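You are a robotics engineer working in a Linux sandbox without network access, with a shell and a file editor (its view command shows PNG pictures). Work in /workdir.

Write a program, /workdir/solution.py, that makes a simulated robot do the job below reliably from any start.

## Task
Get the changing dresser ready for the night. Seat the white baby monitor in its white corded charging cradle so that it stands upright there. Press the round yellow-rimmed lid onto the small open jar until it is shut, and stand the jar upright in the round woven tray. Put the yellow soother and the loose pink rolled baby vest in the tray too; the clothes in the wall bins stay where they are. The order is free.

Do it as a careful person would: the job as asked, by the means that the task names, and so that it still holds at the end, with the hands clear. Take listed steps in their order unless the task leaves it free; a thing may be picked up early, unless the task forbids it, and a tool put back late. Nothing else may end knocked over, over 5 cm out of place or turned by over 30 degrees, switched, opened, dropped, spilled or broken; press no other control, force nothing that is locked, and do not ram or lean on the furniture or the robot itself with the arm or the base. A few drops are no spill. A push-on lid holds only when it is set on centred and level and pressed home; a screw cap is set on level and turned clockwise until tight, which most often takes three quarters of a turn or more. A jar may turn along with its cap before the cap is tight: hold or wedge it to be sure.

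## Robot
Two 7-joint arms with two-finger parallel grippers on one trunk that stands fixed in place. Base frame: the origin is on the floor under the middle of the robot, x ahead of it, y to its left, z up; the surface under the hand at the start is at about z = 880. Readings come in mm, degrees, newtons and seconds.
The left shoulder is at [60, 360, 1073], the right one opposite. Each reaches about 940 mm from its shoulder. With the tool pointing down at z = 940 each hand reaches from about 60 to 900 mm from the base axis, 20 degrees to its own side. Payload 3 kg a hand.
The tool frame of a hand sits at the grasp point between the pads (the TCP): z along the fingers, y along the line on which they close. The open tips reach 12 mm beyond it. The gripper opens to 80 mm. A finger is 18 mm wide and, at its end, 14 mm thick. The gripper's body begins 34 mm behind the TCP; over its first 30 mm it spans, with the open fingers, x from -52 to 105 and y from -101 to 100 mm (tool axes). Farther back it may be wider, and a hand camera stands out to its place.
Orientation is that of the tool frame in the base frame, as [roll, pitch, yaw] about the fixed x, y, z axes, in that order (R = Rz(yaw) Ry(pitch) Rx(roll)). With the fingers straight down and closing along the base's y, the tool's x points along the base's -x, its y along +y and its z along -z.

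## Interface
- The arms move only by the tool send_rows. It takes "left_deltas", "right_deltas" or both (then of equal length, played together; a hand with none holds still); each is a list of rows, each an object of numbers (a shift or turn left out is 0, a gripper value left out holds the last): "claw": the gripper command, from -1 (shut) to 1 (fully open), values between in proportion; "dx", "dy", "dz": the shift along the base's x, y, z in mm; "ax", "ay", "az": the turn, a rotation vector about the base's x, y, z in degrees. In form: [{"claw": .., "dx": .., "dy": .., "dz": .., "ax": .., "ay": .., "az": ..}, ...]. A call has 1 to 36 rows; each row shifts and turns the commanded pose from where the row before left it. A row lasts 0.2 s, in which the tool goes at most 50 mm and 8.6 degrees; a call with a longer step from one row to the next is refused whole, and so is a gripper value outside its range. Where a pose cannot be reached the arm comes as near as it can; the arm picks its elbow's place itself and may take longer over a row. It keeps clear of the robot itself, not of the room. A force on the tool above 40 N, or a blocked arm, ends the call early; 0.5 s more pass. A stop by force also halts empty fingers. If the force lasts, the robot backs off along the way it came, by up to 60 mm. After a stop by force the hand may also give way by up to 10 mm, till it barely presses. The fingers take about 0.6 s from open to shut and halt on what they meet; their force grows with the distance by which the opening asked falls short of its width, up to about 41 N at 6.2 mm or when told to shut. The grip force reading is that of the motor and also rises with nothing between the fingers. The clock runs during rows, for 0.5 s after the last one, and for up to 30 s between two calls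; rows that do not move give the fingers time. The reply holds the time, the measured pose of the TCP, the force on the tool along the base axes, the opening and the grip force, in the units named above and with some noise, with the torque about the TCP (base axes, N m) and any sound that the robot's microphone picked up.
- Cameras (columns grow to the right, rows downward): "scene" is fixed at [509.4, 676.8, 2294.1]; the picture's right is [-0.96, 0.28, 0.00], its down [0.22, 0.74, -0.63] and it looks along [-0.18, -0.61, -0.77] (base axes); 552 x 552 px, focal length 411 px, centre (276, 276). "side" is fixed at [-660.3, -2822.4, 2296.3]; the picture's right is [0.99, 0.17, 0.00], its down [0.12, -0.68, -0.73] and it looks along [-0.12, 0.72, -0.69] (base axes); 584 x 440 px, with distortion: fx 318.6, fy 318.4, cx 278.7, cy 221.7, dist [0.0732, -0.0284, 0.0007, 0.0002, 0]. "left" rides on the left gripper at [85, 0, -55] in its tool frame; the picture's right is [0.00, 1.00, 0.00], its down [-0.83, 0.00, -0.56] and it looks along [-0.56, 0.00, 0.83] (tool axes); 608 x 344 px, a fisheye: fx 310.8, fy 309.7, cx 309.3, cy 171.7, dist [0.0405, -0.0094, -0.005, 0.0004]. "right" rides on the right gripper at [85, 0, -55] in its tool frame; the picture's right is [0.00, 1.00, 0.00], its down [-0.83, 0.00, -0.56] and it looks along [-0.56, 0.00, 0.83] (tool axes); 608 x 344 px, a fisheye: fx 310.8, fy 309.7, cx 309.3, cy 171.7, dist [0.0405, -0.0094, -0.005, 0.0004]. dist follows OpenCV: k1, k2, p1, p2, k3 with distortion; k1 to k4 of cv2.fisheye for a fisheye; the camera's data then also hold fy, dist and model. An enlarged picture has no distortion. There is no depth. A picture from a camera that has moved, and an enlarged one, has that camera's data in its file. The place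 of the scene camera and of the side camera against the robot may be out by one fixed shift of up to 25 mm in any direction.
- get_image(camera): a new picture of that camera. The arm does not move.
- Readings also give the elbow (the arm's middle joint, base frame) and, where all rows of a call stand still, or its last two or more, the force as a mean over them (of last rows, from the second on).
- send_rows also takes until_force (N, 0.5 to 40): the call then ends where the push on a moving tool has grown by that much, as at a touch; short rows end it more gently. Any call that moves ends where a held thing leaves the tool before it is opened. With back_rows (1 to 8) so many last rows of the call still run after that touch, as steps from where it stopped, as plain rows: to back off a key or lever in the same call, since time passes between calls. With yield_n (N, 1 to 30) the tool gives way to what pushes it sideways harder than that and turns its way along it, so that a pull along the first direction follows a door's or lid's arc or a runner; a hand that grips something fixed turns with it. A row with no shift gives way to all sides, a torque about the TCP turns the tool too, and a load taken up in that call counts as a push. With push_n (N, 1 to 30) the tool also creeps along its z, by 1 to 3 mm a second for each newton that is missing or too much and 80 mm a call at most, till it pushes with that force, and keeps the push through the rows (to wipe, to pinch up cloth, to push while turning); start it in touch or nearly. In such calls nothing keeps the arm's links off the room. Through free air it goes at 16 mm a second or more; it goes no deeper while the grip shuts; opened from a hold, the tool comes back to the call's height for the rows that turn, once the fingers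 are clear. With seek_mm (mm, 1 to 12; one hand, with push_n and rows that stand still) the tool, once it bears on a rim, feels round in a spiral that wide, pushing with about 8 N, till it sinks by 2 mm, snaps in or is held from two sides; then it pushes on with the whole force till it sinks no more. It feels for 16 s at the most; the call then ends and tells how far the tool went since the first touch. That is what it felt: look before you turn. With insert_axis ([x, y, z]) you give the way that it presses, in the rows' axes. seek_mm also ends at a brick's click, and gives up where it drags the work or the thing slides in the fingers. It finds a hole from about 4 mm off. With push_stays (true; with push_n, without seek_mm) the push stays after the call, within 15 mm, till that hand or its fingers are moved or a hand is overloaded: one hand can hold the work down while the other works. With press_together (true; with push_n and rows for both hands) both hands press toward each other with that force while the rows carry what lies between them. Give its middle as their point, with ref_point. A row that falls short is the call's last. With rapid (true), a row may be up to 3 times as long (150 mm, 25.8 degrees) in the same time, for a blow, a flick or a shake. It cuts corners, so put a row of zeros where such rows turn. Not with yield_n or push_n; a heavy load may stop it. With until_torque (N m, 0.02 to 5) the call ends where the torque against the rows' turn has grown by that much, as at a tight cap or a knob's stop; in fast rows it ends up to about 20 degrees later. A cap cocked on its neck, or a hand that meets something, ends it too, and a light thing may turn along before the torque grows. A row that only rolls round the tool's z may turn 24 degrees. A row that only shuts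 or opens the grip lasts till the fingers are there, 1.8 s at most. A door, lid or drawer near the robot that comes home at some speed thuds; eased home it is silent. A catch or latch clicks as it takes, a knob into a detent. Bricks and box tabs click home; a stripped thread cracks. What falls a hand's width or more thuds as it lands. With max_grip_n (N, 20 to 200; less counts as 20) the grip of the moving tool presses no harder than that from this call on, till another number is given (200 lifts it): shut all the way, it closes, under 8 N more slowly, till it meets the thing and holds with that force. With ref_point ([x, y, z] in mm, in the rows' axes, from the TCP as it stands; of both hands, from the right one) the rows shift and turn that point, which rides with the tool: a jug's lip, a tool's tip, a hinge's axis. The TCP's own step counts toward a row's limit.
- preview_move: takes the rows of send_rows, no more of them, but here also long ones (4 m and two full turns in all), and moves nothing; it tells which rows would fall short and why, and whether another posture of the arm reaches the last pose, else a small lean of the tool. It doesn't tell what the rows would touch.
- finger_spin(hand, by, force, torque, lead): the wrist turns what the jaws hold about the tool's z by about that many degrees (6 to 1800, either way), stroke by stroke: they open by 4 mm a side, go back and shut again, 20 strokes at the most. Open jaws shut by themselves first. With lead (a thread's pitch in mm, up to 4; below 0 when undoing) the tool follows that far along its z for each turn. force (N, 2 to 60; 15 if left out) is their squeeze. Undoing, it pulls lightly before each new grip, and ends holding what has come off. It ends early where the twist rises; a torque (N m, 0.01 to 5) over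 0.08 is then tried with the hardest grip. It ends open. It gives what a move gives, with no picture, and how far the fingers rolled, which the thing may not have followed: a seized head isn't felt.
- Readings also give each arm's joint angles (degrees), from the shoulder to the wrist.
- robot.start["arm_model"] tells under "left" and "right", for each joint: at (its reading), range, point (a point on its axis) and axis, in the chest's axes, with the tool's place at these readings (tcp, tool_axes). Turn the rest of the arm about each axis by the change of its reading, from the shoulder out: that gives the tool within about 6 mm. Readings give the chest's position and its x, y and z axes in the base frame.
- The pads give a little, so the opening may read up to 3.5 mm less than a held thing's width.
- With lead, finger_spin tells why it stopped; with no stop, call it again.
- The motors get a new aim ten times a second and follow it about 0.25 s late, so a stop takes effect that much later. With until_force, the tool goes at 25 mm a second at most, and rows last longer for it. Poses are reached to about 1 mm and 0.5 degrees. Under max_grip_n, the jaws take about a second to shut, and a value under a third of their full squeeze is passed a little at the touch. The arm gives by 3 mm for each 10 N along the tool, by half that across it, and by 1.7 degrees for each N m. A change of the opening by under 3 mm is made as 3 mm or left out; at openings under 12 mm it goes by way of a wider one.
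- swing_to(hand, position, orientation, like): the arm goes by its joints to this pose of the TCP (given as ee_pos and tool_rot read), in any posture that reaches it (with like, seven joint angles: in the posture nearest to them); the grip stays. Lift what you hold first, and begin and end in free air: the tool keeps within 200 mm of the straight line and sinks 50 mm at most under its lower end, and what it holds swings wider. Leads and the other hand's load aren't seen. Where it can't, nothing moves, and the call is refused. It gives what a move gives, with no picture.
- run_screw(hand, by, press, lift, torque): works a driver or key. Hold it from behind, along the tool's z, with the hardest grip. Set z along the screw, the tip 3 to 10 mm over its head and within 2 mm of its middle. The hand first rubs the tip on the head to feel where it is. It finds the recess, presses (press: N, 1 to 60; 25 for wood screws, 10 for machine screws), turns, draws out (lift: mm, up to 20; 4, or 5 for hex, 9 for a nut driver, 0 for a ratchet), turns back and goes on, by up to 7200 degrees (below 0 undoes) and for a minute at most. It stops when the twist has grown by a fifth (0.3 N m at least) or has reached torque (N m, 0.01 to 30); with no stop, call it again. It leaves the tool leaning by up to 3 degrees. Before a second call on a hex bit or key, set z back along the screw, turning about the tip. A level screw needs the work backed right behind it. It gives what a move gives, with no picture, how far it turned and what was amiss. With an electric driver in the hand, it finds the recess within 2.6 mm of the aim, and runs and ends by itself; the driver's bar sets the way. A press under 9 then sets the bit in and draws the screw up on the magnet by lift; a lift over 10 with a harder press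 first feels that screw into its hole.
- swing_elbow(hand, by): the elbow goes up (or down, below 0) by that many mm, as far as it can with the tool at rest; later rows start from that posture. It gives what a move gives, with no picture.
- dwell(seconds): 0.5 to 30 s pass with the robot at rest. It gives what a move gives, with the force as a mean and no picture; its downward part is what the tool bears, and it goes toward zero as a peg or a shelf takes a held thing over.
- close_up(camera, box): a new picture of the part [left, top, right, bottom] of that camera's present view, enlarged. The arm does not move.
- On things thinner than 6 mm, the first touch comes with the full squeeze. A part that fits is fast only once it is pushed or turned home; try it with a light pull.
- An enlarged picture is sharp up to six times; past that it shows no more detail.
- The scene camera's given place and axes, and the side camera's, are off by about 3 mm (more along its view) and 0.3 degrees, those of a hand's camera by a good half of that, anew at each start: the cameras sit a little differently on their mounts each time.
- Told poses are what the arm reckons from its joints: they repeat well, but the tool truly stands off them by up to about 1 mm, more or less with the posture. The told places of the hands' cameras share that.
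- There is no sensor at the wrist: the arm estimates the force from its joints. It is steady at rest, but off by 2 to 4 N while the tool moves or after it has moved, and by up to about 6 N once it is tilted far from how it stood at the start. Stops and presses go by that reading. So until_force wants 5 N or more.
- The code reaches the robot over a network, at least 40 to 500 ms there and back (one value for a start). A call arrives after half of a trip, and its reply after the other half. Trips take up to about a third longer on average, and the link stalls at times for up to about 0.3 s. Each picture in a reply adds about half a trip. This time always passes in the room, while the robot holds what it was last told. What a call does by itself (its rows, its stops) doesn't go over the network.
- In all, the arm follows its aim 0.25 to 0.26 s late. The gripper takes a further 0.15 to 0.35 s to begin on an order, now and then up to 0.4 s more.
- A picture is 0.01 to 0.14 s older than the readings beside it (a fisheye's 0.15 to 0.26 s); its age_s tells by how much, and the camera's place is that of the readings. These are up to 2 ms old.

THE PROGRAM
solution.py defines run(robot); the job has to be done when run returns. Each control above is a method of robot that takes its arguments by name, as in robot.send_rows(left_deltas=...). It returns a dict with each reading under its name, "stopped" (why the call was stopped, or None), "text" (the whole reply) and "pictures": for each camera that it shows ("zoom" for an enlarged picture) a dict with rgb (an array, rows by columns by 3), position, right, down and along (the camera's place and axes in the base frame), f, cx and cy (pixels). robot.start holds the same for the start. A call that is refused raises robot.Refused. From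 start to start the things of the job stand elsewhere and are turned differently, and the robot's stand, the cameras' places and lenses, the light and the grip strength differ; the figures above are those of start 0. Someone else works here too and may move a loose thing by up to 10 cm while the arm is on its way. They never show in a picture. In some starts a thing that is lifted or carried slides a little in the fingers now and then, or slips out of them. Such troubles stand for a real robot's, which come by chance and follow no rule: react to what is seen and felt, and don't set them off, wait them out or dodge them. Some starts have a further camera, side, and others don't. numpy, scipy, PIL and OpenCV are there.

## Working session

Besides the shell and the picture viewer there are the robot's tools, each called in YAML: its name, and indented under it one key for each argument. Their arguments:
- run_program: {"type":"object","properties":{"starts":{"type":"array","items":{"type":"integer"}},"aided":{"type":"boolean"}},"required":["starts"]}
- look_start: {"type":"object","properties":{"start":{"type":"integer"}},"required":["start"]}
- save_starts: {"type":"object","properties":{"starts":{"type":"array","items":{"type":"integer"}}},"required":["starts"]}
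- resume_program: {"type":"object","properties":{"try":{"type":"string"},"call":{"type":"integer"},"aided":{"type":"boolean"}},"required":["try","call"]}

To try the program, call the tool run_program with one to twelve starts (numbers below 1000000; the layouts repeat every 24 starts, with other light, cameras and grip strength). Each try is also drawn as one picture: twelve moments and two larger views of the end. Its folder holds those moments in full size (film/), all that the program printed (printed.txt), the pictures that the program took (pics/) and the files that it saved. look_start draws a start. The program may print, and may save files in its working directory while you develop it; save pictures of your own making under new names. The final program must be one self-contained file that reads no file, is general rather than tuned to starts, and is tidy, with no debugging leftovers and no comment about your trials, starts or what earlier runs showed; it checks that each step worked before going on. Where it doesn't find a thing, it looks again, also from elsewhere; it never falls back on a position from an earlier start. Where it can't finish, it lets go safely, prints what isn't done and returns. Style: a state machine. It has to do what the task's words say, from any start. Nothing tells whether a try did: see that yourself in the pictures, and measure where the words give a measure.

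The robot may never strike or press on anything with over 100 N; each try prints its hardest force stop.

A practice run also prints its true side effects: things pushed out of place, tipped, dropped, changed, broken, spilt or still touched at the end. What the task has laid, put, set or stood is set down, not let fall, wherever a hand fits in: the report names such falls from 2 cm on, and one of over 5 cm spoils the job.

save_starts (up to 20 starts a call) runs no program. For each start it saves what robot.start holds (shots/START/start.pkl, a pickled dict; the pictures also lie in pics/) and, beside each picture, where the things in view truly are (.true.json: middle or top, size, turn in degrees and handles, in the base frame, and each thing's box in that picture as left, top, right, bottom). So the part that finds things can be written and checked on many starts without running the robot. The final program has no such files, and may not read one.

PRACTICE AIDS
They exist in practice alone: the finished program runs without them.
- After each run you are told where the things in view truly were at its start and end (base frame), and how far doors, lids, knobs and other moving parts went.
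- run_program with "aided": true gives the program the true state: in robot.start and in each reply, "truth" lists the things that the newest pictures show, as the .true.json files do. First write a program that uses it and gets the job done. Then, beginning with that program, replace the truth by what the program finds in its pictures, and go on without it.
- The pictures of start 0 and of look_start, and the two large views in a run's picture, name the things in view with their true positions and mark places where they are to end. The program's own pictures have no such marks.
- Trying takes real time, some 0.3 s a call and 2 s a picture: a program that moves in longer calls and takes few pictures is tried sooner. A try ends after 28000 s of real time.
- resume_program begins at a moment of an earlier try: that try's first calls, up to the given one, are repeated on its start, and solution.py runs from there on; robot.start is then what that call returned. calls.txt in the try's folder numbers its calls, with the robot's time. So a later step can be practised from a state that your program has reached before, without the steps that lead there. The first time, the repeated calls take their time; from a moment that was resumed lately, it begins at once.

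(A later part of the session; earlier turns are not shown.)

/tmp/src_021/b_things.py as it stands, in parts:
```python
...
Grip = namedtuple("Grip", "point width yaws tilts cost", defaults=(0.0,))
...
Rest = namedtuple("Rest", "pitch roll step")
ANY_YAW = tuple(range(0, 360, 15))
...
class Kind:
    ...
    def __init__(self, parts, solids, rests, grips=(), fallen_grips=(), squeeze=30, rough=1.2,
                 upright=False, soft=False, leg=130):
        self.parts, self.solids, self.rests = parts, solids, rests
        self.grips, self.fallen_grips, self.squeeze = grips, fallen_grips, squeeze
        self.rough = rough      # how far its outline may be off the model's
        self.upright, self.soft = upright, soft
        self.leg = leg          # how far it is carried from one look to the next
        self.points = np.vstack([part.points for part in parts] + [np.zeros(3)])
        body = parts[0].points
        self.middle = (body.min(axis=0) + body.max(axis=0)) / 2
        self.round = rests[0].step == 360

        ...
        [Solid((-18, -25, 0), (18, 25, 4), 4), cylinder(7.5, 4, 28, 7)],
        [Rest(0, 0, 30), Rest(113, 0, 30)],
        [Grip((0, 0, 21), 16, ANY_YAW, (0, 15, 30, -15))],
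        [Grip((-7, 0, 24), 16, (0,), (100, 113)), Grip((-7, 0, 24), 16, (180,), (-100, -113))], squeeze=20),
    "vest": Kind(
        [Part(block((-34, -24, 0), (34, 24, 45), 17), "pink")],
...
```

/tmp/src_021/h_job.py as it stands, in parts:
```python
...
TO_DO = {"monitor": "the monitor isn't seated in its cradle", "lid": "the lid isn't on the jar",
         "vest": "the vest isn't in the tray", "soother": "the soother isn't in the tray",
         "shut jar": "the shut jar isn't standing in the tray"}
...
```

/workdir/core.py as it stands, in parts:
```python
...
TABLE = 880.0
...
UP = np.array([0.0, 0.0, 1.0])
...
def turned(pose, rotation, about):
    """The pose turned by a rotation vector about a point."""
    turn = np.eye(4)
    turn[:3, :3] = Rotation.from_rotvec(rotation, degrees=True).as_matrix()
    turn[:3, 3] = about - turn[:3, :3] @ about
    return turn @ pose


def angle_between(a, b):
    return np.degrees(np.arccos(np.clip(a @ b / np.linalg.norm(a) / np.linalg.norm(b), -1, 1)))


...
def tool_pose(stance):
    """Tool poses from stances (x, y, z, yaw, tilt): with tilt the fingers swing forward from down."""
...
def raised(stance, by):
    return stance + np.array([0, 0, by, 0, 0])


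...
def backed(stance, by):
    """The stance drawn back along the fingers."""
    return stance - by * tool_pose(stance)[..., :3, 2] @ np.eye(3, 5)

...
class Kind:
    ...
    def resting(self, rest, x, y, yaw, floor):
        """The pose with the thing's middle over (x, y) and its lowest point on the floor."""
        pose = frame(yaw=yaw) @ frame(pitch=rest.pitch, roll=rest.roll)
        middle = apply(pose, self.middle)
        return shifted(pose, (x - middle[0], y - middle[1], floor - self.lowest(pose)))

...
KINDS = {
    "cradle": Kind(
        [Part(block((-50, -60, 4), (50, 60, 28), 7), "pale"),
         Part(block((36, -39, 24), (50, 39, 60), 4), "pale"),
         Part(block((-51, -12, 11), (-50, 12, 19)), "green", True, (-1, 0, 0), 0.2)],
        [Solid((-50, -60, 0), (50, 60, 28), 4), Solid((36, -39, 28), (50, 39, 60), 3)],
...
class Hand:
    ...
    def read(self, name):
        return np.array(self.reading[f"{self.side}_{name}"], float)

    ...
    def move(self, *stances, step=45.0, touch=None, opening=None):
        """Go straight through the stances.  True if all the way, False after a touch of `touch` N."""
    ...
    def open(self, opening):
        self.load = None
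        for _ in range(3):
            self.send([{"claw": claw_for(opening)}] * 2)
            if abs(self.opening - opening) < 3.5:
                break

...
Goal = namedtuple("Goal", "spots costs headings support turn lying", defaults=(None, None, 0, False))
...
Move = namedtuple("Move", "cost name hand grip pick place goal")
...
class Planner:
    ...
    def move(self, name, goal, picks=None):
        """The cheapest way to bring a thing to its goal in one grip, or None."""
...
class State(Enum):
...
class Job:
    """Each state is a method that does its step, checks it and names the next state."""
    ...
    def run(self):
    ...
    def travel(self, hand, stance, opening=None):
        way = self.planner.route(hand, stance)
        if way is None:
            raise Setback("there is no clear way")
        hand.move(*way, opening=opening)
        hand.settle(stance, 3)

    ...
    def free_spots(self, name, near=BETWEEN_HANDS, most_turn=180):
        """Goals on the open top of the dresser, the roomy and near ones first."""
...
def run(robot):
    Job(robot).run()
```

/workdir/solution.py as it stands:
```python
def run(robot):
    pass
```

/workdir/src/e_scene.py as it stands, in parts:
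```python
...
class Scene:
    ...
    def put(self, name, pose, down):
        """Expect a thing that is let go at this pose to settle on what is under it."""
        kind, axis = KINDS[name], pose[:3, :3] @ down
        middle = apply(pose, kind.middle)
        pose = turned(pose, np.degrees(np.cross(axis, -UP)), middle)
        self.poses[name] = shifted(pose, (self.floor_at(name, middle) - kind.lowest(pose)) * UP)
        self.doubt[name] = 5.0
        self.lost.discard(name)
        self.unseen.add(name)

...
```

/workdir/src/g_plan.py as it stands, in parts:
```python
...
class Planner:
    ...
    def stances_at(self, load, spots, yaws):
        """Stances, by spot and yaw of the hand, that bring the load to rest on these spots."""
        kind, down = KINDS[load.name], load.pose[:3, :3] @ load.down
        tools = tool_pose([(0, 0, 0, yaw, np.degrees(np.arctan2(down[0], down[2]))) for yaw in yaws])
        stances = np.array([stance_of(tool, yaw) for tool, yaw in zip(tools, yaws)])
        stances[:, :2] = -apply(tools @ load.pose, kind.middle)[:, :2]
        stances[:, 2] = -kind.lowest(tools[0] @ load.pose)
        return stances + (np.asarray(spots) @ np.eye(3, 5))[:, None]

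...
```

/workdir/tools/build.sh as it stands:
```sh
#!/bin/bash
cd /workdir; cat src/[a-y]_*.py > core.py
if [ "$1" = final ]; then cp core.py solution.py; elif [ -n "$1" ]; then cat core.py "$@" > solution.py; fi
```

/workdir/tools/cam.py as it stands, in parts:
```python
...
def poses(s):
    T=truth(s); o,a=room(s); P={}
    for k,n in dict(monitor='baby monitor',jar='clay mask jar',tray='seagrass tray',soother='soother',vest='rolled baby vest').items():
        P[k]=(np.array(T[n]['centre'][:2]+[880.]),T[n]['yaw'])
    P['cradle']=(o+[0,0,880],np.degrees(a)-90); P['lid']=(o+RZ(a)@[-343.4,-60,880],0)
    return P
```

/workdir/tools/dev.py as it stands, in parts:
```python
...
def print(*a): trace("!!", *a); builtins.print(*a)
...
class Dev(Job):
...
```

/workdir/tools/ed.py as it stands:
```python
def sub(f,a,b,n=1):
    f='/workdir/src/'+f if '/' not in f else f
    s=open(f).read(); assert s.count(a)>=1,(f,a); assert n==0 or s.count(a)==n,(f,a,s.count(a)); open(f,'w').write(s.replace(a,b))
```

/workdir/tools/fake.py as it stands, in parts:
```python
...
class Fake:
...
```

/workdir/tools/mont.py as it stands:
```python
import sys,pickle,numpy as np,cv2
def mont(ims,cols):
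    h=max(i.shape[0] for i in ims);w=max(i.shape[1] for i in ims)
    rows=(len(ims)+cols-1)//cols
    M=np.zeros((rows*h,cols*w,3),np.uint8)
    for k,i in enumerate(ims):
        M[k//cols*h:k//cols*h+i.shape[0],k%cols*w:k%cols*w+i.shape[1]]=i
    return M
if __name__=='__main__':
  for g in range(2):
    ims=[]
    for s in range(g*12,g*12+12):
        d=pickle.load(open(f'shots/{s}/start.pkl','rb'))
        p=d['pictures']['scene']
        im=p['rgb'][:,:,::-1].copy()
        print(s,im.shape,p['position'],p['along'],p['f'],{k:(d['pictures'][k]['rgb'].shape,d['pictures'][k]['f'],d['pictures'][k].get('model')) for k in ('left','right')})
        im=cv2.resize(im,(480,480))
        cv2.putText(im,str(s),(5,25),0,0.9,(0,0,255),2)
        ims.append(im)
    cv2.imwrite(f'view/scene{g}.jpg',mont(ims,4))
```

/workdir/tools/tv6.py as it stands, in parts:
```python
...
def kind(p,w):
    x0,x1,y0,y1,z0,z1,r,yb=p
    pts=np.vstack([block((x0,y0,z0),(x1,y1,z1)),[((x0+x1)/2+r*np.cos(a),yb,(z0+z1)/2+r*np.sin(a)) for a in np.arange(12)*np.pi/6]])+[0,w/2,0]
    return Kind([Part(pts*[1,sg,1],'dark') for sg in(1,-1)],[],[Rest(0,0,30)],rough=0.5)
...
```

```bash
cd /workdir/tools; ./build.sh tools/dev.py; cat drop.py; OMP_NUM_THREADS=1 timeout 100 python3 rp.py 21.318 153 164 167 187 189 200 -z soother 5
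```

```text
# ---- practice only: lay one thing down wrongly on purpose, then stop once it is done
import os
START = int(os.getcwd().split("start")[-1]) if "start" in os.getcwd() else int(os.environ.get("START", 0))
X, Y, Z = np.eye(3)
CASES = [("monitor", None), ("monitor", None), ("monitor", Y), ("monitor", -Y), ("lid", Z), ("lid", Z),
         ("shut jar", None), ("shut jar", None), ("soother", None), ("soother", None), ("jar", None), ("jar", None)]
WHAT, DOWN = CASES[START % 12] if START in (81, 57, 32) else (None, None)
_load_of, _choose, _release, _grasp, _pending = load_of, Dev.choose, Dev.release, Dev.grasp, Job.pending
ON = [False]
def load_of(name, pose, stance, width, lying=False):
    load = _load_of(name, pose, stance, width, lying)
    if not ON[0]: return load
    if DOWN is not None: return load._replace(down=DOWN)
    ahead = tool_pose(stance)[:3, 2] * (1, 1, 0)
    a = np.radians(80 if name == 'soother' else 90)
    return load._replace(down=pose[:3, :3].T @ (np.sin(a) * ahead / (np.linalg.norm(ahead) + 1e-9) - np.cos(a) * UP))
def choose(self):
    sc = self.scene
    if not self.tries["dropped"] and WHAT in sc.names and WHAT not in sc.lost:
        _g = KINDS[WHAT].grips; KINDS[WHAT].grips = _g + KINDS[WHAT].fallen_grips; picks = self.planner.picks(WHAT); KINDS[WHAT].grips = _g
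        if WHAT == "lid":
            self.move = first(self.planner.move(WHAT, g, picks) for g in self.free_spots(WHAT))
        else:
            ON[0] = True
            if WHAT == "soother":
                KINDS["soother"].grips.append(Grip((0, 0, 23), 16, (0, 180), (32,))); picks = self.planner.picks(WHAT); KINDS["soother"].grips.pop()
            picks = [p for p in picks if (p[1].width == 66 or WHAT != 'monitor' or DOWN is not None) and abs(p[2].stance[4]) > (41 if WHAT == 'monitor' and DOWN is None else 31) and (DOWN is None or abs(tool_pose(p[2].stance)[:3, 1] @ sc.poses[WHAT][:3, :3] @ DOWN) < 0.1)]
            self.move = first(self.planner.move(WHAT, g._replace(headings=None), picks) for g in self.free_spots(WHAT))
        if self.move:
            self.tries["dropped"] = 1; self.place = self.move.place; print("SABOTAGE", WHAT, _f(self.move.pick, 0), _f(self.move.place, 0)); return State.APPROACH
        ON[0] = False
    return _choose(self)
def grasp(self):
    r = _grasp(self)
    return State.HAND_OVER if WHAT == "lid" and self.tries["dropped"] == 1 else r
def release(self):
    r = _release(self)
    if self.tries["dropped"] == 1:
        self.tries["dropped"] = 2; ON[0] = False; self.scene.lost.add(WHAT); print("dropped", WHAT)
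    return r
_let_go = Job.let_go
def let_go(self, hand):
    _let_go(self, hand)
    if self.tries["dropped"] == 1: self.tries["dropped"] = 2; ON[0] = False; print("dropped by let_go", WHAT)
def pending(self):
    keep = {"shut jar": ("lid", "shut jar"), "jar": ("lid",)}.get(WHAT, (WHAT,))
    names = _pending(self)
    return names if not self.tries["dropped"] or set(names) & set(keep) else []
Dev.choose, Dev.grasp, Dev.release, Dev.pending, Dev.let_go = choose, grasp, release, pending, let_go
```

View /workdir/view/a.jpg

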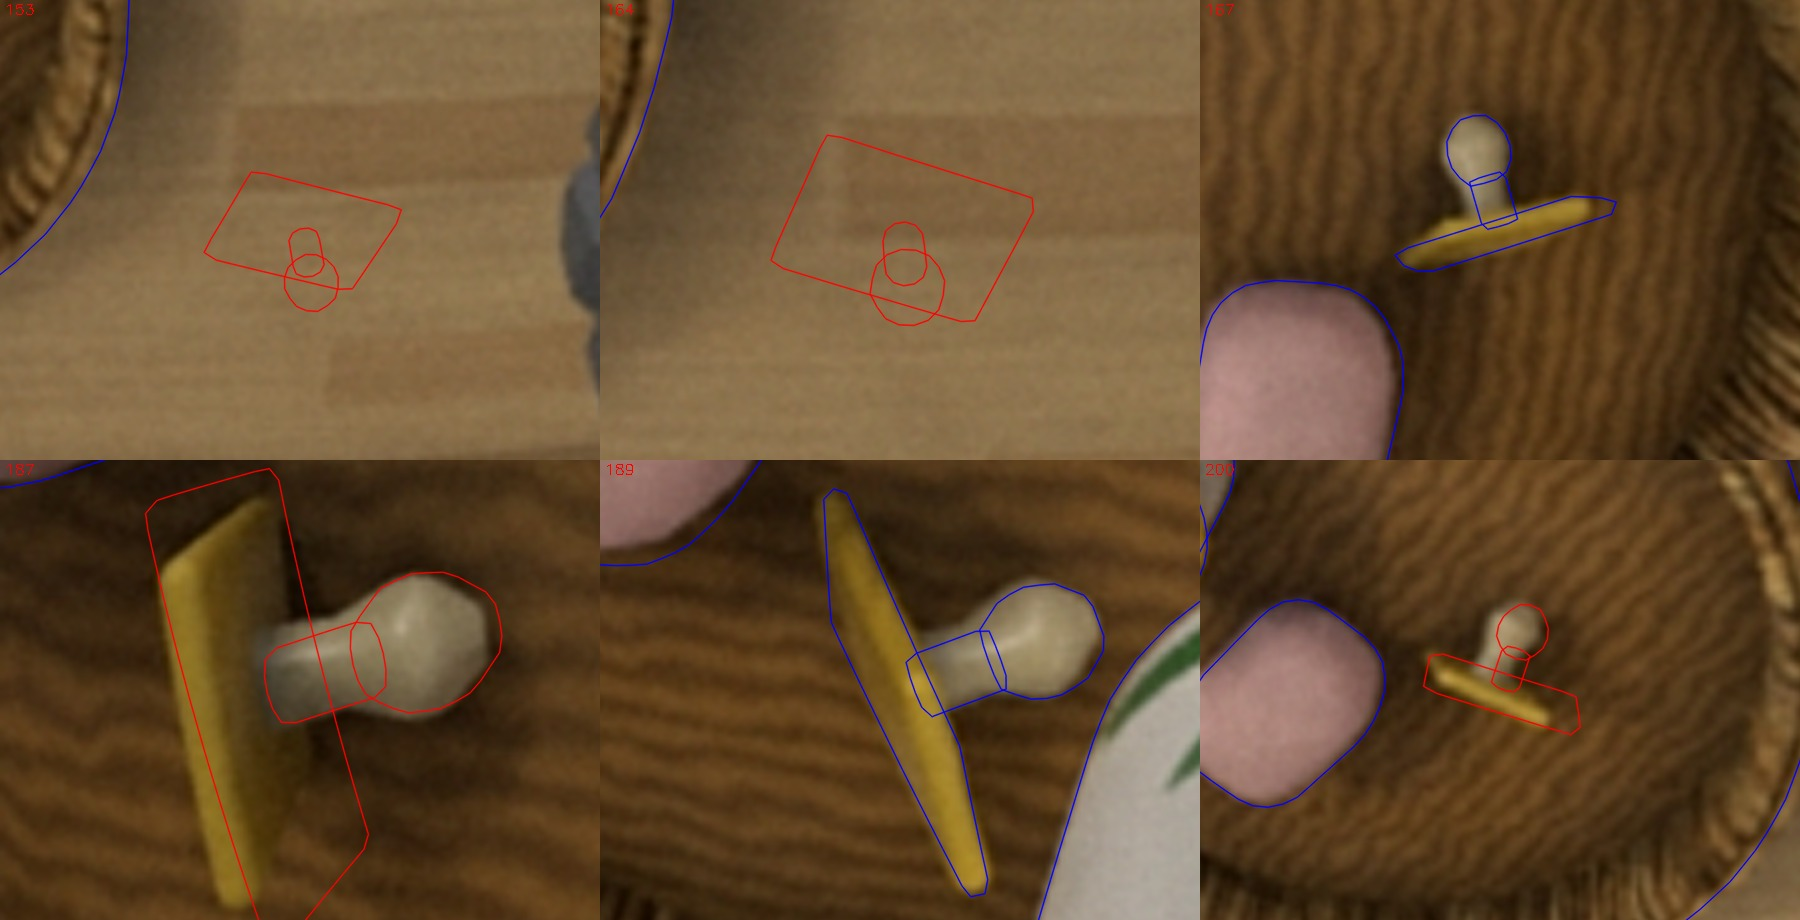

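```bash
cd /workdir/tools; python3 - <<'E'
from ed import sub
sub('b_things.py','''        [Rest(0, 0, 30), Rest(113, 0, 30)],
        [Grip((0, 0, 21), 16, ANY_YAW, (0, 15, 30, -15))],
        [Grip((-7, 0, 24), 16, (0,), (100, 113)), Grip((-7, 0, 24), 16, (180,), (-100, -113))], squeeze=20),
''','''        [Rest(0, 0, 30), Rest(113, 0, 30), Rest(0, 123, 30)],
        [Grip((0, 0, 21), 16, ANY_YAW, (0, 15, 30, -15))],
        [Grip((-7, 0, 5), 50, (0,), (66, 113)), Grip((-7, 0, 5), 50, (180,), (-113,)),
         Grip((0, 7, 5), 36, (-90,), (72, 123)), Grip((0, 7, 5), 36, (90,), (-123,))],
        squeeze=20, upright=True, lean=50),
''')
sub('b_things.py','''upright=False, soft=False, leg=130):''','''upright=False, soft=False, lean=0, leg=130):''')
sub('b_things.py','''        self.leg = leg  ''','''        self.lean = lean        # how far it may lean when it is let go, and still settle upright
        self.leg = leg  ''')
sub('g_plan.py','''        tools = tool_pose([(0, 0, 0, yaw, np.degrees(np.arctan2(down[0], down[2]))) for yaw in yaws])
''','''        tilt = np.degrees(np.arctan2(down[0], down[2]))
        tools = tool_pose([(0, 0, 0, yaw, LOW_TILT if 0 < tilt - LOW_TILT < kind.lean else tilt) for yaw in yaws])
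''')
sub('g_plan.py','''ALIKE = ''','''LOW_TILT = 30.0     # with more tilt, the camera would meet the table before the fingertips
ALIKE = ''')
sub('e_scene.py','''        pose = turned(pose, np.degrees(np.cross(axis, -UP)), middle)
''','''        pose = turned(pose, np.degrees(np.cross(axis, -UP)) / np.sinc(angle_between(axis, -UP) / 180), middle)
''')
sub('h_job.py','''"the soother isn't in the tray"''','''"the soother isn't standing in the tray"''')
E
./build.sh; cat fake.py | head -120; cat fk.sh; cat d8.py
```

```text
"""kinematic-only fake robot with perfect perception, to exercise planner + state machine"""
import sys,time,pickle; sys.path[:0]=['/workdir','/workdir/tools']
import core; from core import *
from tv import true_poses
class Fake:
    class Refused(Exception): pass
    def __init__(s,start):
        s.start=pickle.load(open(f'/workdir/shots/{start%24}/start.pkl','rb')); s.st=dict(s.start); s.t=0; s.calls=0; s.pics=0
        s.world=true_poses(start); s.held={}
        chest=frame(s.start['chest position']); s.arms={h:Arm(s.start['arm_model'][h],chest) for h in HANDS}
    def pose(s,h): return frame(s.st[h+'_ee_pos'],*s.st[h+'_tool_rot'][::-1])
    def preview_move(s,**k): return {'text':'every row is in reach'}
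    def swing_elbow(s,hand,by):
        pass
        s.st=dict(s.st); a=stance_of(frame(s.start[hand+'_ee_pos'],*s.start[hand+'_tool_rot'][::-1])); s.t+=2
        s.st[hand+'_joint angles']=s.arms[hand].follow(s.arms[hand].rest,a,stance_of(s.pose(hand))[None])[0][0]; return s.st
    def swing_to(s,hand,**k): print('     SWING'); return s.swing_elbow(hand,0)
    def send_rows(s,left_deltas=None,right_deltas=None,until_force=None,**k):
        h='left' if left_deltas else 'right'; rows=left_deltas or right_deltas; st=s.st=dict(s.st); st['stopped']=None; st['text']=''; s.calls+=1; s.t+=0.7
        assert len(rows)<=36
        for r in rows:
            P=s.pose(h); d=np.array([r.get(a,0) for a in('dx','dy','dz')]); w=np.array([r.get(a,0) for a in('ax','ay','az')])
            assert np.linalg.norm(d)<=50 and np.linalg.norm(w)<=8.6,r
            s.t+=max(0.2,np.linalg.norm(d)/25 if until_force else 0)
            Q=shifted(turned(P,w,P[:3,3]),d)
            if h in s.held:
                n,X=s.held[h]; W=Q@X; mid=apply(W,KINDS[n].middle); sc=Scene(); sc.poses=s.world; fl=sc.floor_at(n,mid)
                if n=='lid' and fl>900: fl-=2 if until_force!=26 else 4
                if until_force and KINDS[n].lowest(W)<fl:
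                    st['stopped']='force'; Q=shifted(Q,(fl-KINDS[n].lowest(W))*UP)
                    if until_force==26: st['text']='snap'
                s.world[n]=Q@X
                if st['text']=='snap': s.world['shut jar']=s.world.pop('jar'); s.world.pop('lid'); s.held.pop(h)
            a=stance_of(P); j,ok=s.arms[h].follow(np.array(st[h+'_joint angles']),a,stance_of(Q,a[3])[None],steps=1)
            if not ok[0] and getattr(s,'un',0)!=s.calls: s.un=s.calls; print('   UNREACHED',h,stance_of(Q).round(),j.round())
            st[h+'_joint angles']=j[0]; st[h+'_ee_pos']=Q[:3,3]; st[h+'_tool_rot']=Rotation.from_matrix(Q[:3,:3]).as_euler('xyz',degrees=True)
            if 'claw' in r:
                w=(r['claw']+1)*40; st[h+'_finger_force']=0
                if w==0:
                    n=s.job.move.name; s.held[h]=(n,inverse(Q)@s.world[n]); w=s.job.move.grip.width; st[h+'_finger_force']=20
                else: s.held.pop(h,None)
                st[h+'_gripper_width']=w
            if st['stopped']: break
        return st
class J(Job):
    def look(s,hand,data=None):
        sc=s.scene; s.robot.pics+=1
        for n in sc.names: sc.poses[n]=s.robot.world[n]
        sc.lost=set(); sc.unseen=set()
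    def choose(s):
        t=time.time(); r=super().choose(); m=s.move
        if r is State.APPROACH: print(f'  {m.name:9s}{m.hand.side:6s} cost {m.cost:.1f} w{m.grip.width}',m.pick.round().astype(int),'->',m.place.round().astype(int),'STAGE' if m.goal.spots[0][2]==TABLE else '',f'{time.time()-t:.1f}s',m.hand.joints.round().astype(int))
        return r
_route=Planner.route
def route(s,hand,end):
    w=_route(s,hand,end)
    if w is None:
        b=balls_for(hand.opening if hand.load else OPEN,hand.load); w_=(hand.load.name,) if hand.load else ()
        print('   noroute',hand.side,hand.stance.round(),end.round(),s.hand_spare(hand,np.array([hand.stance,end]),b,w_,877).round())
    return w
Planner.route=route
if __name__=='__main__':
  for s in map(int,sys.argv[1:]):
    t=time.time(); r=Fake(s); j=r.job=J(r); print('start',s); j.run(); print(f'  sim {r.t:.0f}s calls {r.calls} pics {r.pics} cpu {time.time()-t:.0f}',flush=True)
#!/bin/bash
cd /workdir/tools; export OMP_NUM_THREADS=1
timeout 560 python3 fake.py 0 2 4 6 8 10 12 14 16 18 20 22 > /tmp/f1.txt 2>&1 &
timeout 560 python3 fake.py 1 3 5 7 9 11 13 15 17 19 21 23 > /tmp/f2.txt 2>&1; wait
cat /tmp/f1.txt /tmp/f2.txt | grep -v "cost [0-6]\.[0-9] .*\]  [0-9]" | sed 's/[0-9.]*s \[.*//' | cut -c1-110 | tr '\n' '~' | sed 's/~  sim/ sim/g' | tr '~' '\n' | grep -v "^start [0-9]* sim"
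from ds import *
np.set_printoptions(precision=2,suppress=True,linewidth=200)
r,n=sys.argv[1].split(':'); e=[e for e in looks(r) if e['n']==int(n)][0]
p,cov=picture(e); sc=scene_of(e['scene']); L=e['load']; k=KINDS[L.name]; tool=e['pose']; x,y,z,tcp=tool[:3].T
fr=np.array([[*6 * x, 0, 0, 0], [*3 * y, 0, 0, 0], [*6 * z, 0, 0, 0], [0, 0, 0, *5 * y]]); sc.poses[L.name]=tool@L.pose
b=sc.blind(p,cov,L.name,None); T=np.array(e['T'][NAMES[L.name]]['centre']); c=(k.points.min(0)+k.points.max(0))/2
def show(t,s): print(t,np.array(s[1:]),apply(s.pose,c)-T,round(angle_between(s.pose[:3,2],UP)))
P=tool@L.pose; show('old',fit(p,k,P,b,fr)); Q=shifted(P,T-apply(P,c)); show('true',judge(p,k,Q,b)); show('truefit',fit(p,k,Q,b,fr))
G=[judge(p,k,shifted(turned(P, swing * y, tcp), across * x + along * z),b) for across in range(-36, 37, 12) for along in range(-12, 37, 12) for swing in range(-45, 46, 15)]
for g in sorted(G,key=lambda s:s.score*np.sqrt(s.seen))[-8:]: show('g',g); show('   f',fit(p,k,g.pose,b,fr))
```

```bash
cd /workdir/tools; python3 - <<'E'
from ed import sub
sub('/workdir/tools/fake.py','''                else: s.held.pop(h,None)
''','''                elif h in s.held:
                    n=s.held.pop(h)[0]
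                    if n=='soother': s.world[n]=s.job.scene.poses[n]
''')
E
cat > fs.py <<'E'
from fake import *
class K(J):
    def pending(s): return [n for n in super().pending() if n=='soother']
for seed in map(int,sys.argv[1:]):
    g=np.random.default_rng(seed); r=Fake(seed); k=KINDS['soother']; rest=k.rests[1+seed%2]
    if seed%4<2: x,y=r.world['soother'][:2,3]; fl=TABLE; rad=-1
    else:
        rad,a=g.uniform(0,110),g.uniform(0,6.3); x,y=r.world['tray'][:2,3]+rad*np.array([np.cos(a),np.sin(a)]); fl=TABLE+6
    r.world['soother']=k.resting(rest,x,y,g.uniform(0,360),fl); t=time.time()
    j=r.job=K(r); print('seed',seed,rest,round(rad)); j.run(); print(f'  cpu {time.time()-t:.0f}',flush=True)
E
export OMP_NUM_THREADS=1; timeout 500 python3 fs.py 0 1 2 3 4 5 6 7 8 9 10 11 > /tmp/f1.txt 2>&1 & timeout 500 python3 fs.py 12 13 14 15 16 17 18 19 20 21 22 23 > /tmp/f2.txt 2>&1; wait; cat /tmp/f1.txt /tmp/f2.txt | sed 's/s \[.*//' | cut -c1-130
```

```text
seed 0 Rest(pitch=113, roll=0, step=30) -1
  soother  right  cost 4.7 w50 [ 441 -178  902   49    0] -> [481  24 902 -90   0] STAGE 0.5
  soother  right  cost 2.7 w50 [481  24 902  90 -47] -> [482  14 898 110  30] STAGE 0.2
  soother  right  cost 1.6 w16 [481  18 901  15  15] -> [ 716 -252  907   -5   15]  0.9
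  cpu 4
seed 1 Rest(pitch=0, roll=123, step=30) -1
  soother  left   cost 6.0 w36 [454  28 905 -86   0] -> [485 -94 905  90   0] STAGE 0.3
  soother  right  cost 4.6 w36 [485 -94 905 -90 -51] -> [482 -86 905 -30  30] STAGE 0.1
  soother  right  cost 2.6 w16 [485 -87 901 -15  30] -> [ 689 -367  907  -35   30]  4.1
  cpu 8
seed 2 Rest(pitch=113, roll=0, step=30) 29
Not done: the soother isn't standing in the tray
  cpu 0
seed 3 Rest(pitch=0, roll=123, step=30) 9
Not done: the soother isn't standing in the tray
  cpu 0
seed 4 Rest(pitch=113, roll=0, step=30) -1
  soother  left   cost 4.3 w50 [351  20 902 -20   0] -> [484 129 902  45   0] STAGE 0.3
  soother  left   cost 2.7 w50 [484 129 902  45 -47] -> [479 129 898 -75  30] STAGE 0.2
  soother  right  cost 2.1 w16 [480 125 901 105   0] -> [ 545 -353  907   45    0]  1.5
  cpu 8
seed 5 Rest(pitch=0, roll=123, step=30) -1
  soother  left   cost 2.0 w36 [ 488  202  905 -160    0] -> [545  30 905 -90   0] STAGE 0.3
  soother  left   cost 2.4 w36 [545  30 905 -90 -51] -> [545  40 905 -90  30] STAGE 0.2
  soother  right  cost 2.2 w16 [545  37 901  90  30] -> [ 691 -372  907   50   30]  3.5
  cpu 7
seed 6 Rest(pitch=113, roll=0, step=30) 59
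  soother  right  cost 4.6 w50 [ 442 -378  908  -47    0] -> [476 -17 902 -45   0] STAGE 0.5
  soother  right  cost 3.7 w50 [476 -17 902 135 -47] -> [476 -20 898 -25  30] STAGE 0.2
  soother  right  cost 1.8 w16 [480 -21 901  35   0] -> [ 507 -459  907  -45    0]  1.5
  cpu 6
seed 7 Rest(pitch=0, roll=123, step=30) 69
Not done: the soother isn't standing in the tray
  cpu 0
seed 8 Rest(pitch=113, roll=0, step=30) -1
  soother  right  cost 2.2 w50 [ 360 -160  902  118  -47] -> [480   1 898  98  30] STAGE 0.2
  soother  right  cost 2.2 w16 [480   5 901  98  30] -> [ 709 -253  907   38   30]  3.6
  cpu 6
seed 9 Rest(pitch=0, roll=123, step=30) -1
  soother  left   cost 5.4 w36 [ 529   69  905 -137  -51] -> [ 482   18  905 -117   30] STAGE 0.1
  soother  right  cost 2.4 w16 [481  15 901  93  30] -> [ 750 -174  907   33   30]  3.6
  cpu 6
seed 10 Rest(pitch=113, roll=0, step=30) 105
Not done: the soother isn't standing in the tray
  cpu 0
seed 11 Rest(pitch=0, roll=123, step=30) 14
  soother  right  cost 3.8 w36 [ 647 -279  911  127    0] -> [506 186 905  45   0] STAGE 0.4
  soother  left   cost 2.5 w36 [506 186 905  45 -51] -> [502 185 905 -95  30] STAGE 0.2
  soother  right  cost 3.1 w16 [501 182 901  70  15] -> [ 693 -256  907   30   15]  2.8
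  cpu 11
seed 12 Rest(pitch=113, roll=0, step=30) -1
  soother  right  cost 2.0 w50 [393 -63 902  90 -47] -> [420 -37 898  90  30] STAGE 0.1
  soother  right  cost 1.9 w16 [420 -33 901  90  30] -> [ 702 -288  907   50   30]  2.4
  cpu 5
seed 13 Rest(pitch=0, roll=123, step=30) -1
  soother  left   cost 3.2 w36 [ 358  -30  905 -139  -51] -> [413 -77 905 -19  30] STAGE 0.1
  soother  right  cost 2.6 w16 [416 -78 901  -4  15] -> [ 633 -224  907   16   15]  2.6
  cpu 5
seed 14 Rest(pitch=113, roll=0, step=30) 91
Not done: the soother isn't standing in the tray
  cpu 0
seed 15 Rest(pitch=0, roll=123, step=30) 76
Not done: the soother isn't standing in the tray
  cpu 0
seed 16 Rest(pitch=113, roll=0, step=30) -1
  soother  left   cost 6.0 w50 [ 589   73  902 -156    0] -> [475 -98 902   0   0] STAGE 0.3
  soother  right  cost 3.8 w50 [475 -98 902   0 -47] -> [ 469 -101  898   80   30] STAGE 0.1
  soother  right  cost 2.0 w16 [469 -98 901  80  30] -> [ 783 -137  907   40   30]  3.0
  cpu 7
seed 17 Rest(pitch=0, roll=123, step=30) -1
  soother  left   cost 3.3 w36 [ 499  -44  905 -146  -51] -> [504 -23 905  -6  30] STAGE 0.1
  soother  right  cost 2.3 w16 [507 -24 901  69  30] -> [ 829 -315  907   29   30]  2.8
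  cpu 5
seed 18 Rest(pitch=113, roll=0, step=30) 44
Not done: the soother isn't standing in the tray
  cpu 0
seed 19 Rest(pitch=0, roll=123, step=30) 46
Not done: the soother isn't standing in the tray
  cpu 0
seed 20 Rest(pitch=113, roll=0, step=30) -1
  soother  left   cost 1.3 w50 [498  52 902 -79   0] -> [465  68 902 -45   0] STAGE 0.6
  soother  right  cost 3.2 w50 [465  68 902 135 -47] -> [466  64 898  -5  30] STAGE 0.2
  soother  right  cost 2.2 w16 [469  64 901  -5  30] -> [ 650 -191  907  -45   30]  3.8
  cpu 7
seed 21 Rest(pitch=0, roll=123, step=30) -1
  soother  left   cost 3.2 w36 [ 263  -41  905 -169  -51] -> [ 421    0  905 -149   30] STAGE 0.2
  soother  right  cost 2.4 w16 [419  -2 901  76  30] -> [ 655 -242  907   36   30]  2.9
  cpu 5
seed 22 Rest(pitch=113, roll=0, step=30) 40
Not done: the soother isn't standing in the tray
  cpu 0
seed 23 Rest(pitch=0, roll=123, step=30) 76
Not done: the soother isn't standing in the tray
  cpu 0
```

```bash
cd /workdir/tools; python3 - <<'E'
from ed import sub
sub('b_things.py','''        [Grip((-7, 0, 5), 50, (0,), (66, 113)), Grip((-7, 0, 5), 50, (180,), (-113,)),
         Grip((0, 7, 5), 36, (-90,), (72, 123)), Grip((0, 7, 5), 36, (90,), (-123,))],
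''','''        [Grip((-9, 0, 5), 50, (0,), (66, 83, 98, 113, 128, 143)), Grip((-9, 0, 5), 50, (180,), (-83, -98, -113, -128)),
         Grip((0, 12, 5), 36, (-90,), (72, 93, 108, 123, 138, 153)),
         Grip((0, 12, 5), 36, (90,), (-93, -108, -123, -138))],
''')
sub('/workdir/tools/fs.py','if seed%4<2:','if seed<100 and seed%4<2:')
sub('/workdir/tools/fs.py','g.uniform(0,6.3)','g.uniform(1.2,4.2)')
E
./build.sh; export OMP_NUM_THREADS=1; timeout 500 python3 fs.py $(seq 100 119) > /tmp/f1.txt 2>&1 & timeout 500 python3 fs.py $(seq 120 139) > /tmp/f2.txt 2>&1; wait; cat /tmp/f1.txt /tmp/f2.txt | sed 's/s \[.*//' | cut -c1-130 | grep -A1 seed | grep -v '^--' | paste - - | sed 's/Rest(pitch=//; s/step=30)//'; grep -c "Not done" /tmp/f?.txt
```

```text
seed 100 113, roll=0,  92	Not done: the soother isn't standing in the tray
seed 101 0, roll=123,  104	Not done: the soother isn't standing in the tray
seed 102 113, roll=0,  18	  soother  right  cost 2.4 w50 [ 465 -434  910  -63  -15] -> [475 -17 904 135 -15] STAGE 1.0
seed 103 0, roll=123,  34	  soother  right  cost 2.9 w36 [ 599 -344  916  -24   15] -> [472 102 910  45  15] STAGE 1.2
seed 104 113, roll=0,  92	Not done: the soother isn't standing in the tray
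seed 105 0, roll=123,  70	Not done: the soother isn't standing in the tray
seed 106 113, roll=0,  108	Not done: the soother isn't standing in the tray
seed 107 0, roll=123,  71	Not done: the soother isn't standing in the tray
seed 108 113, roll=0,  94	Not done: the soother isn't standing in the tray
seed 109 0, roll=123,  60	  soother  right  cost 2.9 w36 [ 546 -285  916    0    0] -> [409 -71 910 -45   0] STAGE 2.0
seed 110 113, roll=0,  102	Not done: the soother isn't standing in the tray
seed 111 0, roll=123,  17	  soother  right  cost 2.4 w36 [ 566 -310  916   92  -15] -> [454 -66 910 -90 -15] STAGE 0.7
seed 112 113, roll=0,  13	Not done: the soother isn't standing in the tray
seed 113 0, roll=123,  8	  soother  right  cost 4.8 w36 [ 808 -341  916  142  -15] -> [507 -33 910  90 -15] STAGE 0.5
seed 114 113, roll=0,  80	Not done: the soother isn't standing in the tray
seed 115 0, roll=123,  77	Not done: the soother isn't standing in the tray
seed 116 113, roll=0,  19	  soother  right  cost 3.5 w50 [ 614 -177  910  -15   15] -> [465  68 904 135  15] STAGE 1.3
seed 117 0, roll=123,  96	Not done: the soother isn't standing in the tray
seed 118 113, roll=0,  102	Not done: the soother isn't standing in the tray
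seed 119 0, roll=123,  105	Not done: the soother isn't standing in the tray
seed 120 113, roll=0,  94	Not done: the soother isn't standing in the tray
seed 121 0, roll=123,  70	Not done: the soother isn't standing in the tray
seed 122 113, roll=0,  91	Not done: the soother isn't standing in the tray
seed 123 0, roll=123,  75	Not done: the soother isn't standing in the tray
seed 124 113, roll=0,  86	Not done: the soother isn't standing in the tray
seed 125 0, roll=123,  94	Not done: the soother isn't standing in the tray
seed 126 113, roll=0,  1	  soother  right  cost 1.8 w50 [ 484 -429  910   24  -15] -> [475 -17 904 135 -15] STAGE 1.0
seed 127 0, roll=123,  7	  soother  right  cost 2.1 w36 [ 608 -364  916   18   15] -> [472 102 910  45  15] STAGE 1.2
seed 128 113, roll=0,  73	  soother  right  cost 2.1 w50 [ 612 -242  910  -24    0] -> [475   9 904 -45   0] STAGE 1.3
seed 129 0, roll=123,  42	  soother  right  cost 2.7 w36 [ 703 -169  916   53   15] -> [481   6 910  90  15] STAGE 0.6
seed 130 113, roll=0,  50	  soother  right  cost 3.7 w50 [ 644 -301  910  110  -15] -> [521  20 904  90 -15] STAGE 0.7
seed 131 0, roll=123,  71	Not done: the soother isn't standing in the tray
seed 132 113, roll=0,  16	  soother  right  cost 6.5 w50 [ 660 -330  910   88   15] -> [420 -26 904 -90  15] STAGE 0.9
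seed 133 0, roll=123,  107	Not done: the soother isn't standing in the tray
seed 134 113, roll=0,  107	Not done: the soother isn't standing in the tray
seed 135 0, roll=123,  60	  soother  right  cost 2.0 w36 [ 536 -290  916   54    0] -> [454 -66 910  90   0] STAGE 0.8
seed 136 113, roll=0,  14	  soother  right  cost 7.0 w50 [ 762 -147  910   42   30] -> [476 -98 904   0  30] STAGE 0.4
seed 137 0, roll=123,  94	Not done: the soother isn't standing in the tray
seed 138 113, roll=0,  63	  soother  right  cost 2.0 w50 [ 646 -251  910   22    0] -> [505   2 904   0   0] STAGE 1.6
seed 139 0, roll=123,  46	  soother  right  cost 2.9 w36 [ 669 -315  916  141  -15] -> [ 434 -111  910   90  -15] STAGE 0.5
/tmp/f1.txt:14
/tmp/f2.txt:10
```

```bash
cd /workdir/tools; cat > tip.py <<'E'

# ---- practice only: let the soother fall on its side, then stop once it is done
import os
START = int(os.getcwd().split("start")[-1]) if "start" in os.getcwd() else 0
if START < 24:
    _choose, _grasp, _pending = Dev.choose, Dev.grasp, Job.pending
    def choose(self):
        if self.tries["dropped"]: return _choose(self)
        k = KINDS["soother"]; g = k.grips; k.grips = [Grip((0, 0, 23), 16, (90, -90) if START % 2 else (0, 180), (-32,))]
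        picks = self.planner.picks("soother"); k.grips = g
        if START % 4 >= 2: picks.sort(key=lambda p: p[0].side != "right")
        hand, grip, pick = picks[0]
        self.move = Move(0, "soother", hand, grip, pick.stance, pick.stance, Goal([(0, 0, TABLE)], [0])); return State.APPROACH
    def grasp(self):
        r = _grasp(self); hand = self.hand
        if self.tries["dropped"]: return r
        self.tries["dropped"] = 1
        tray = START % 4 >= 2 and hand.side == "right"
        xy = self.scene.poses["tray"][:2, 3] - (35, 0) if tray else self.free_spots("soother")[0].spots[0][:2]
        hand.move(raised(hand.stance, 170))
        self.travel(hand, np.r_[xy, TABLE + (120 if tray else 72), 15 * (START % 3 - 1), 58]); hand.open(50); hand.move(backed(hand.stance, 80)); print("dropped", tray)
        self.scene.lost.add("soother"); return State.SURVEY
    Dev.choose, Dev.grasp, Dev.pending = choose, grasp, lambda self: [n for n in _pending(self) if n == "soother"]
E
cd ..; tools/build.sh tools/dev.py tools/tip.py; python3 -c "import ast;ast.parse(open('solution.py').read())"
```

```text
(no output)
```

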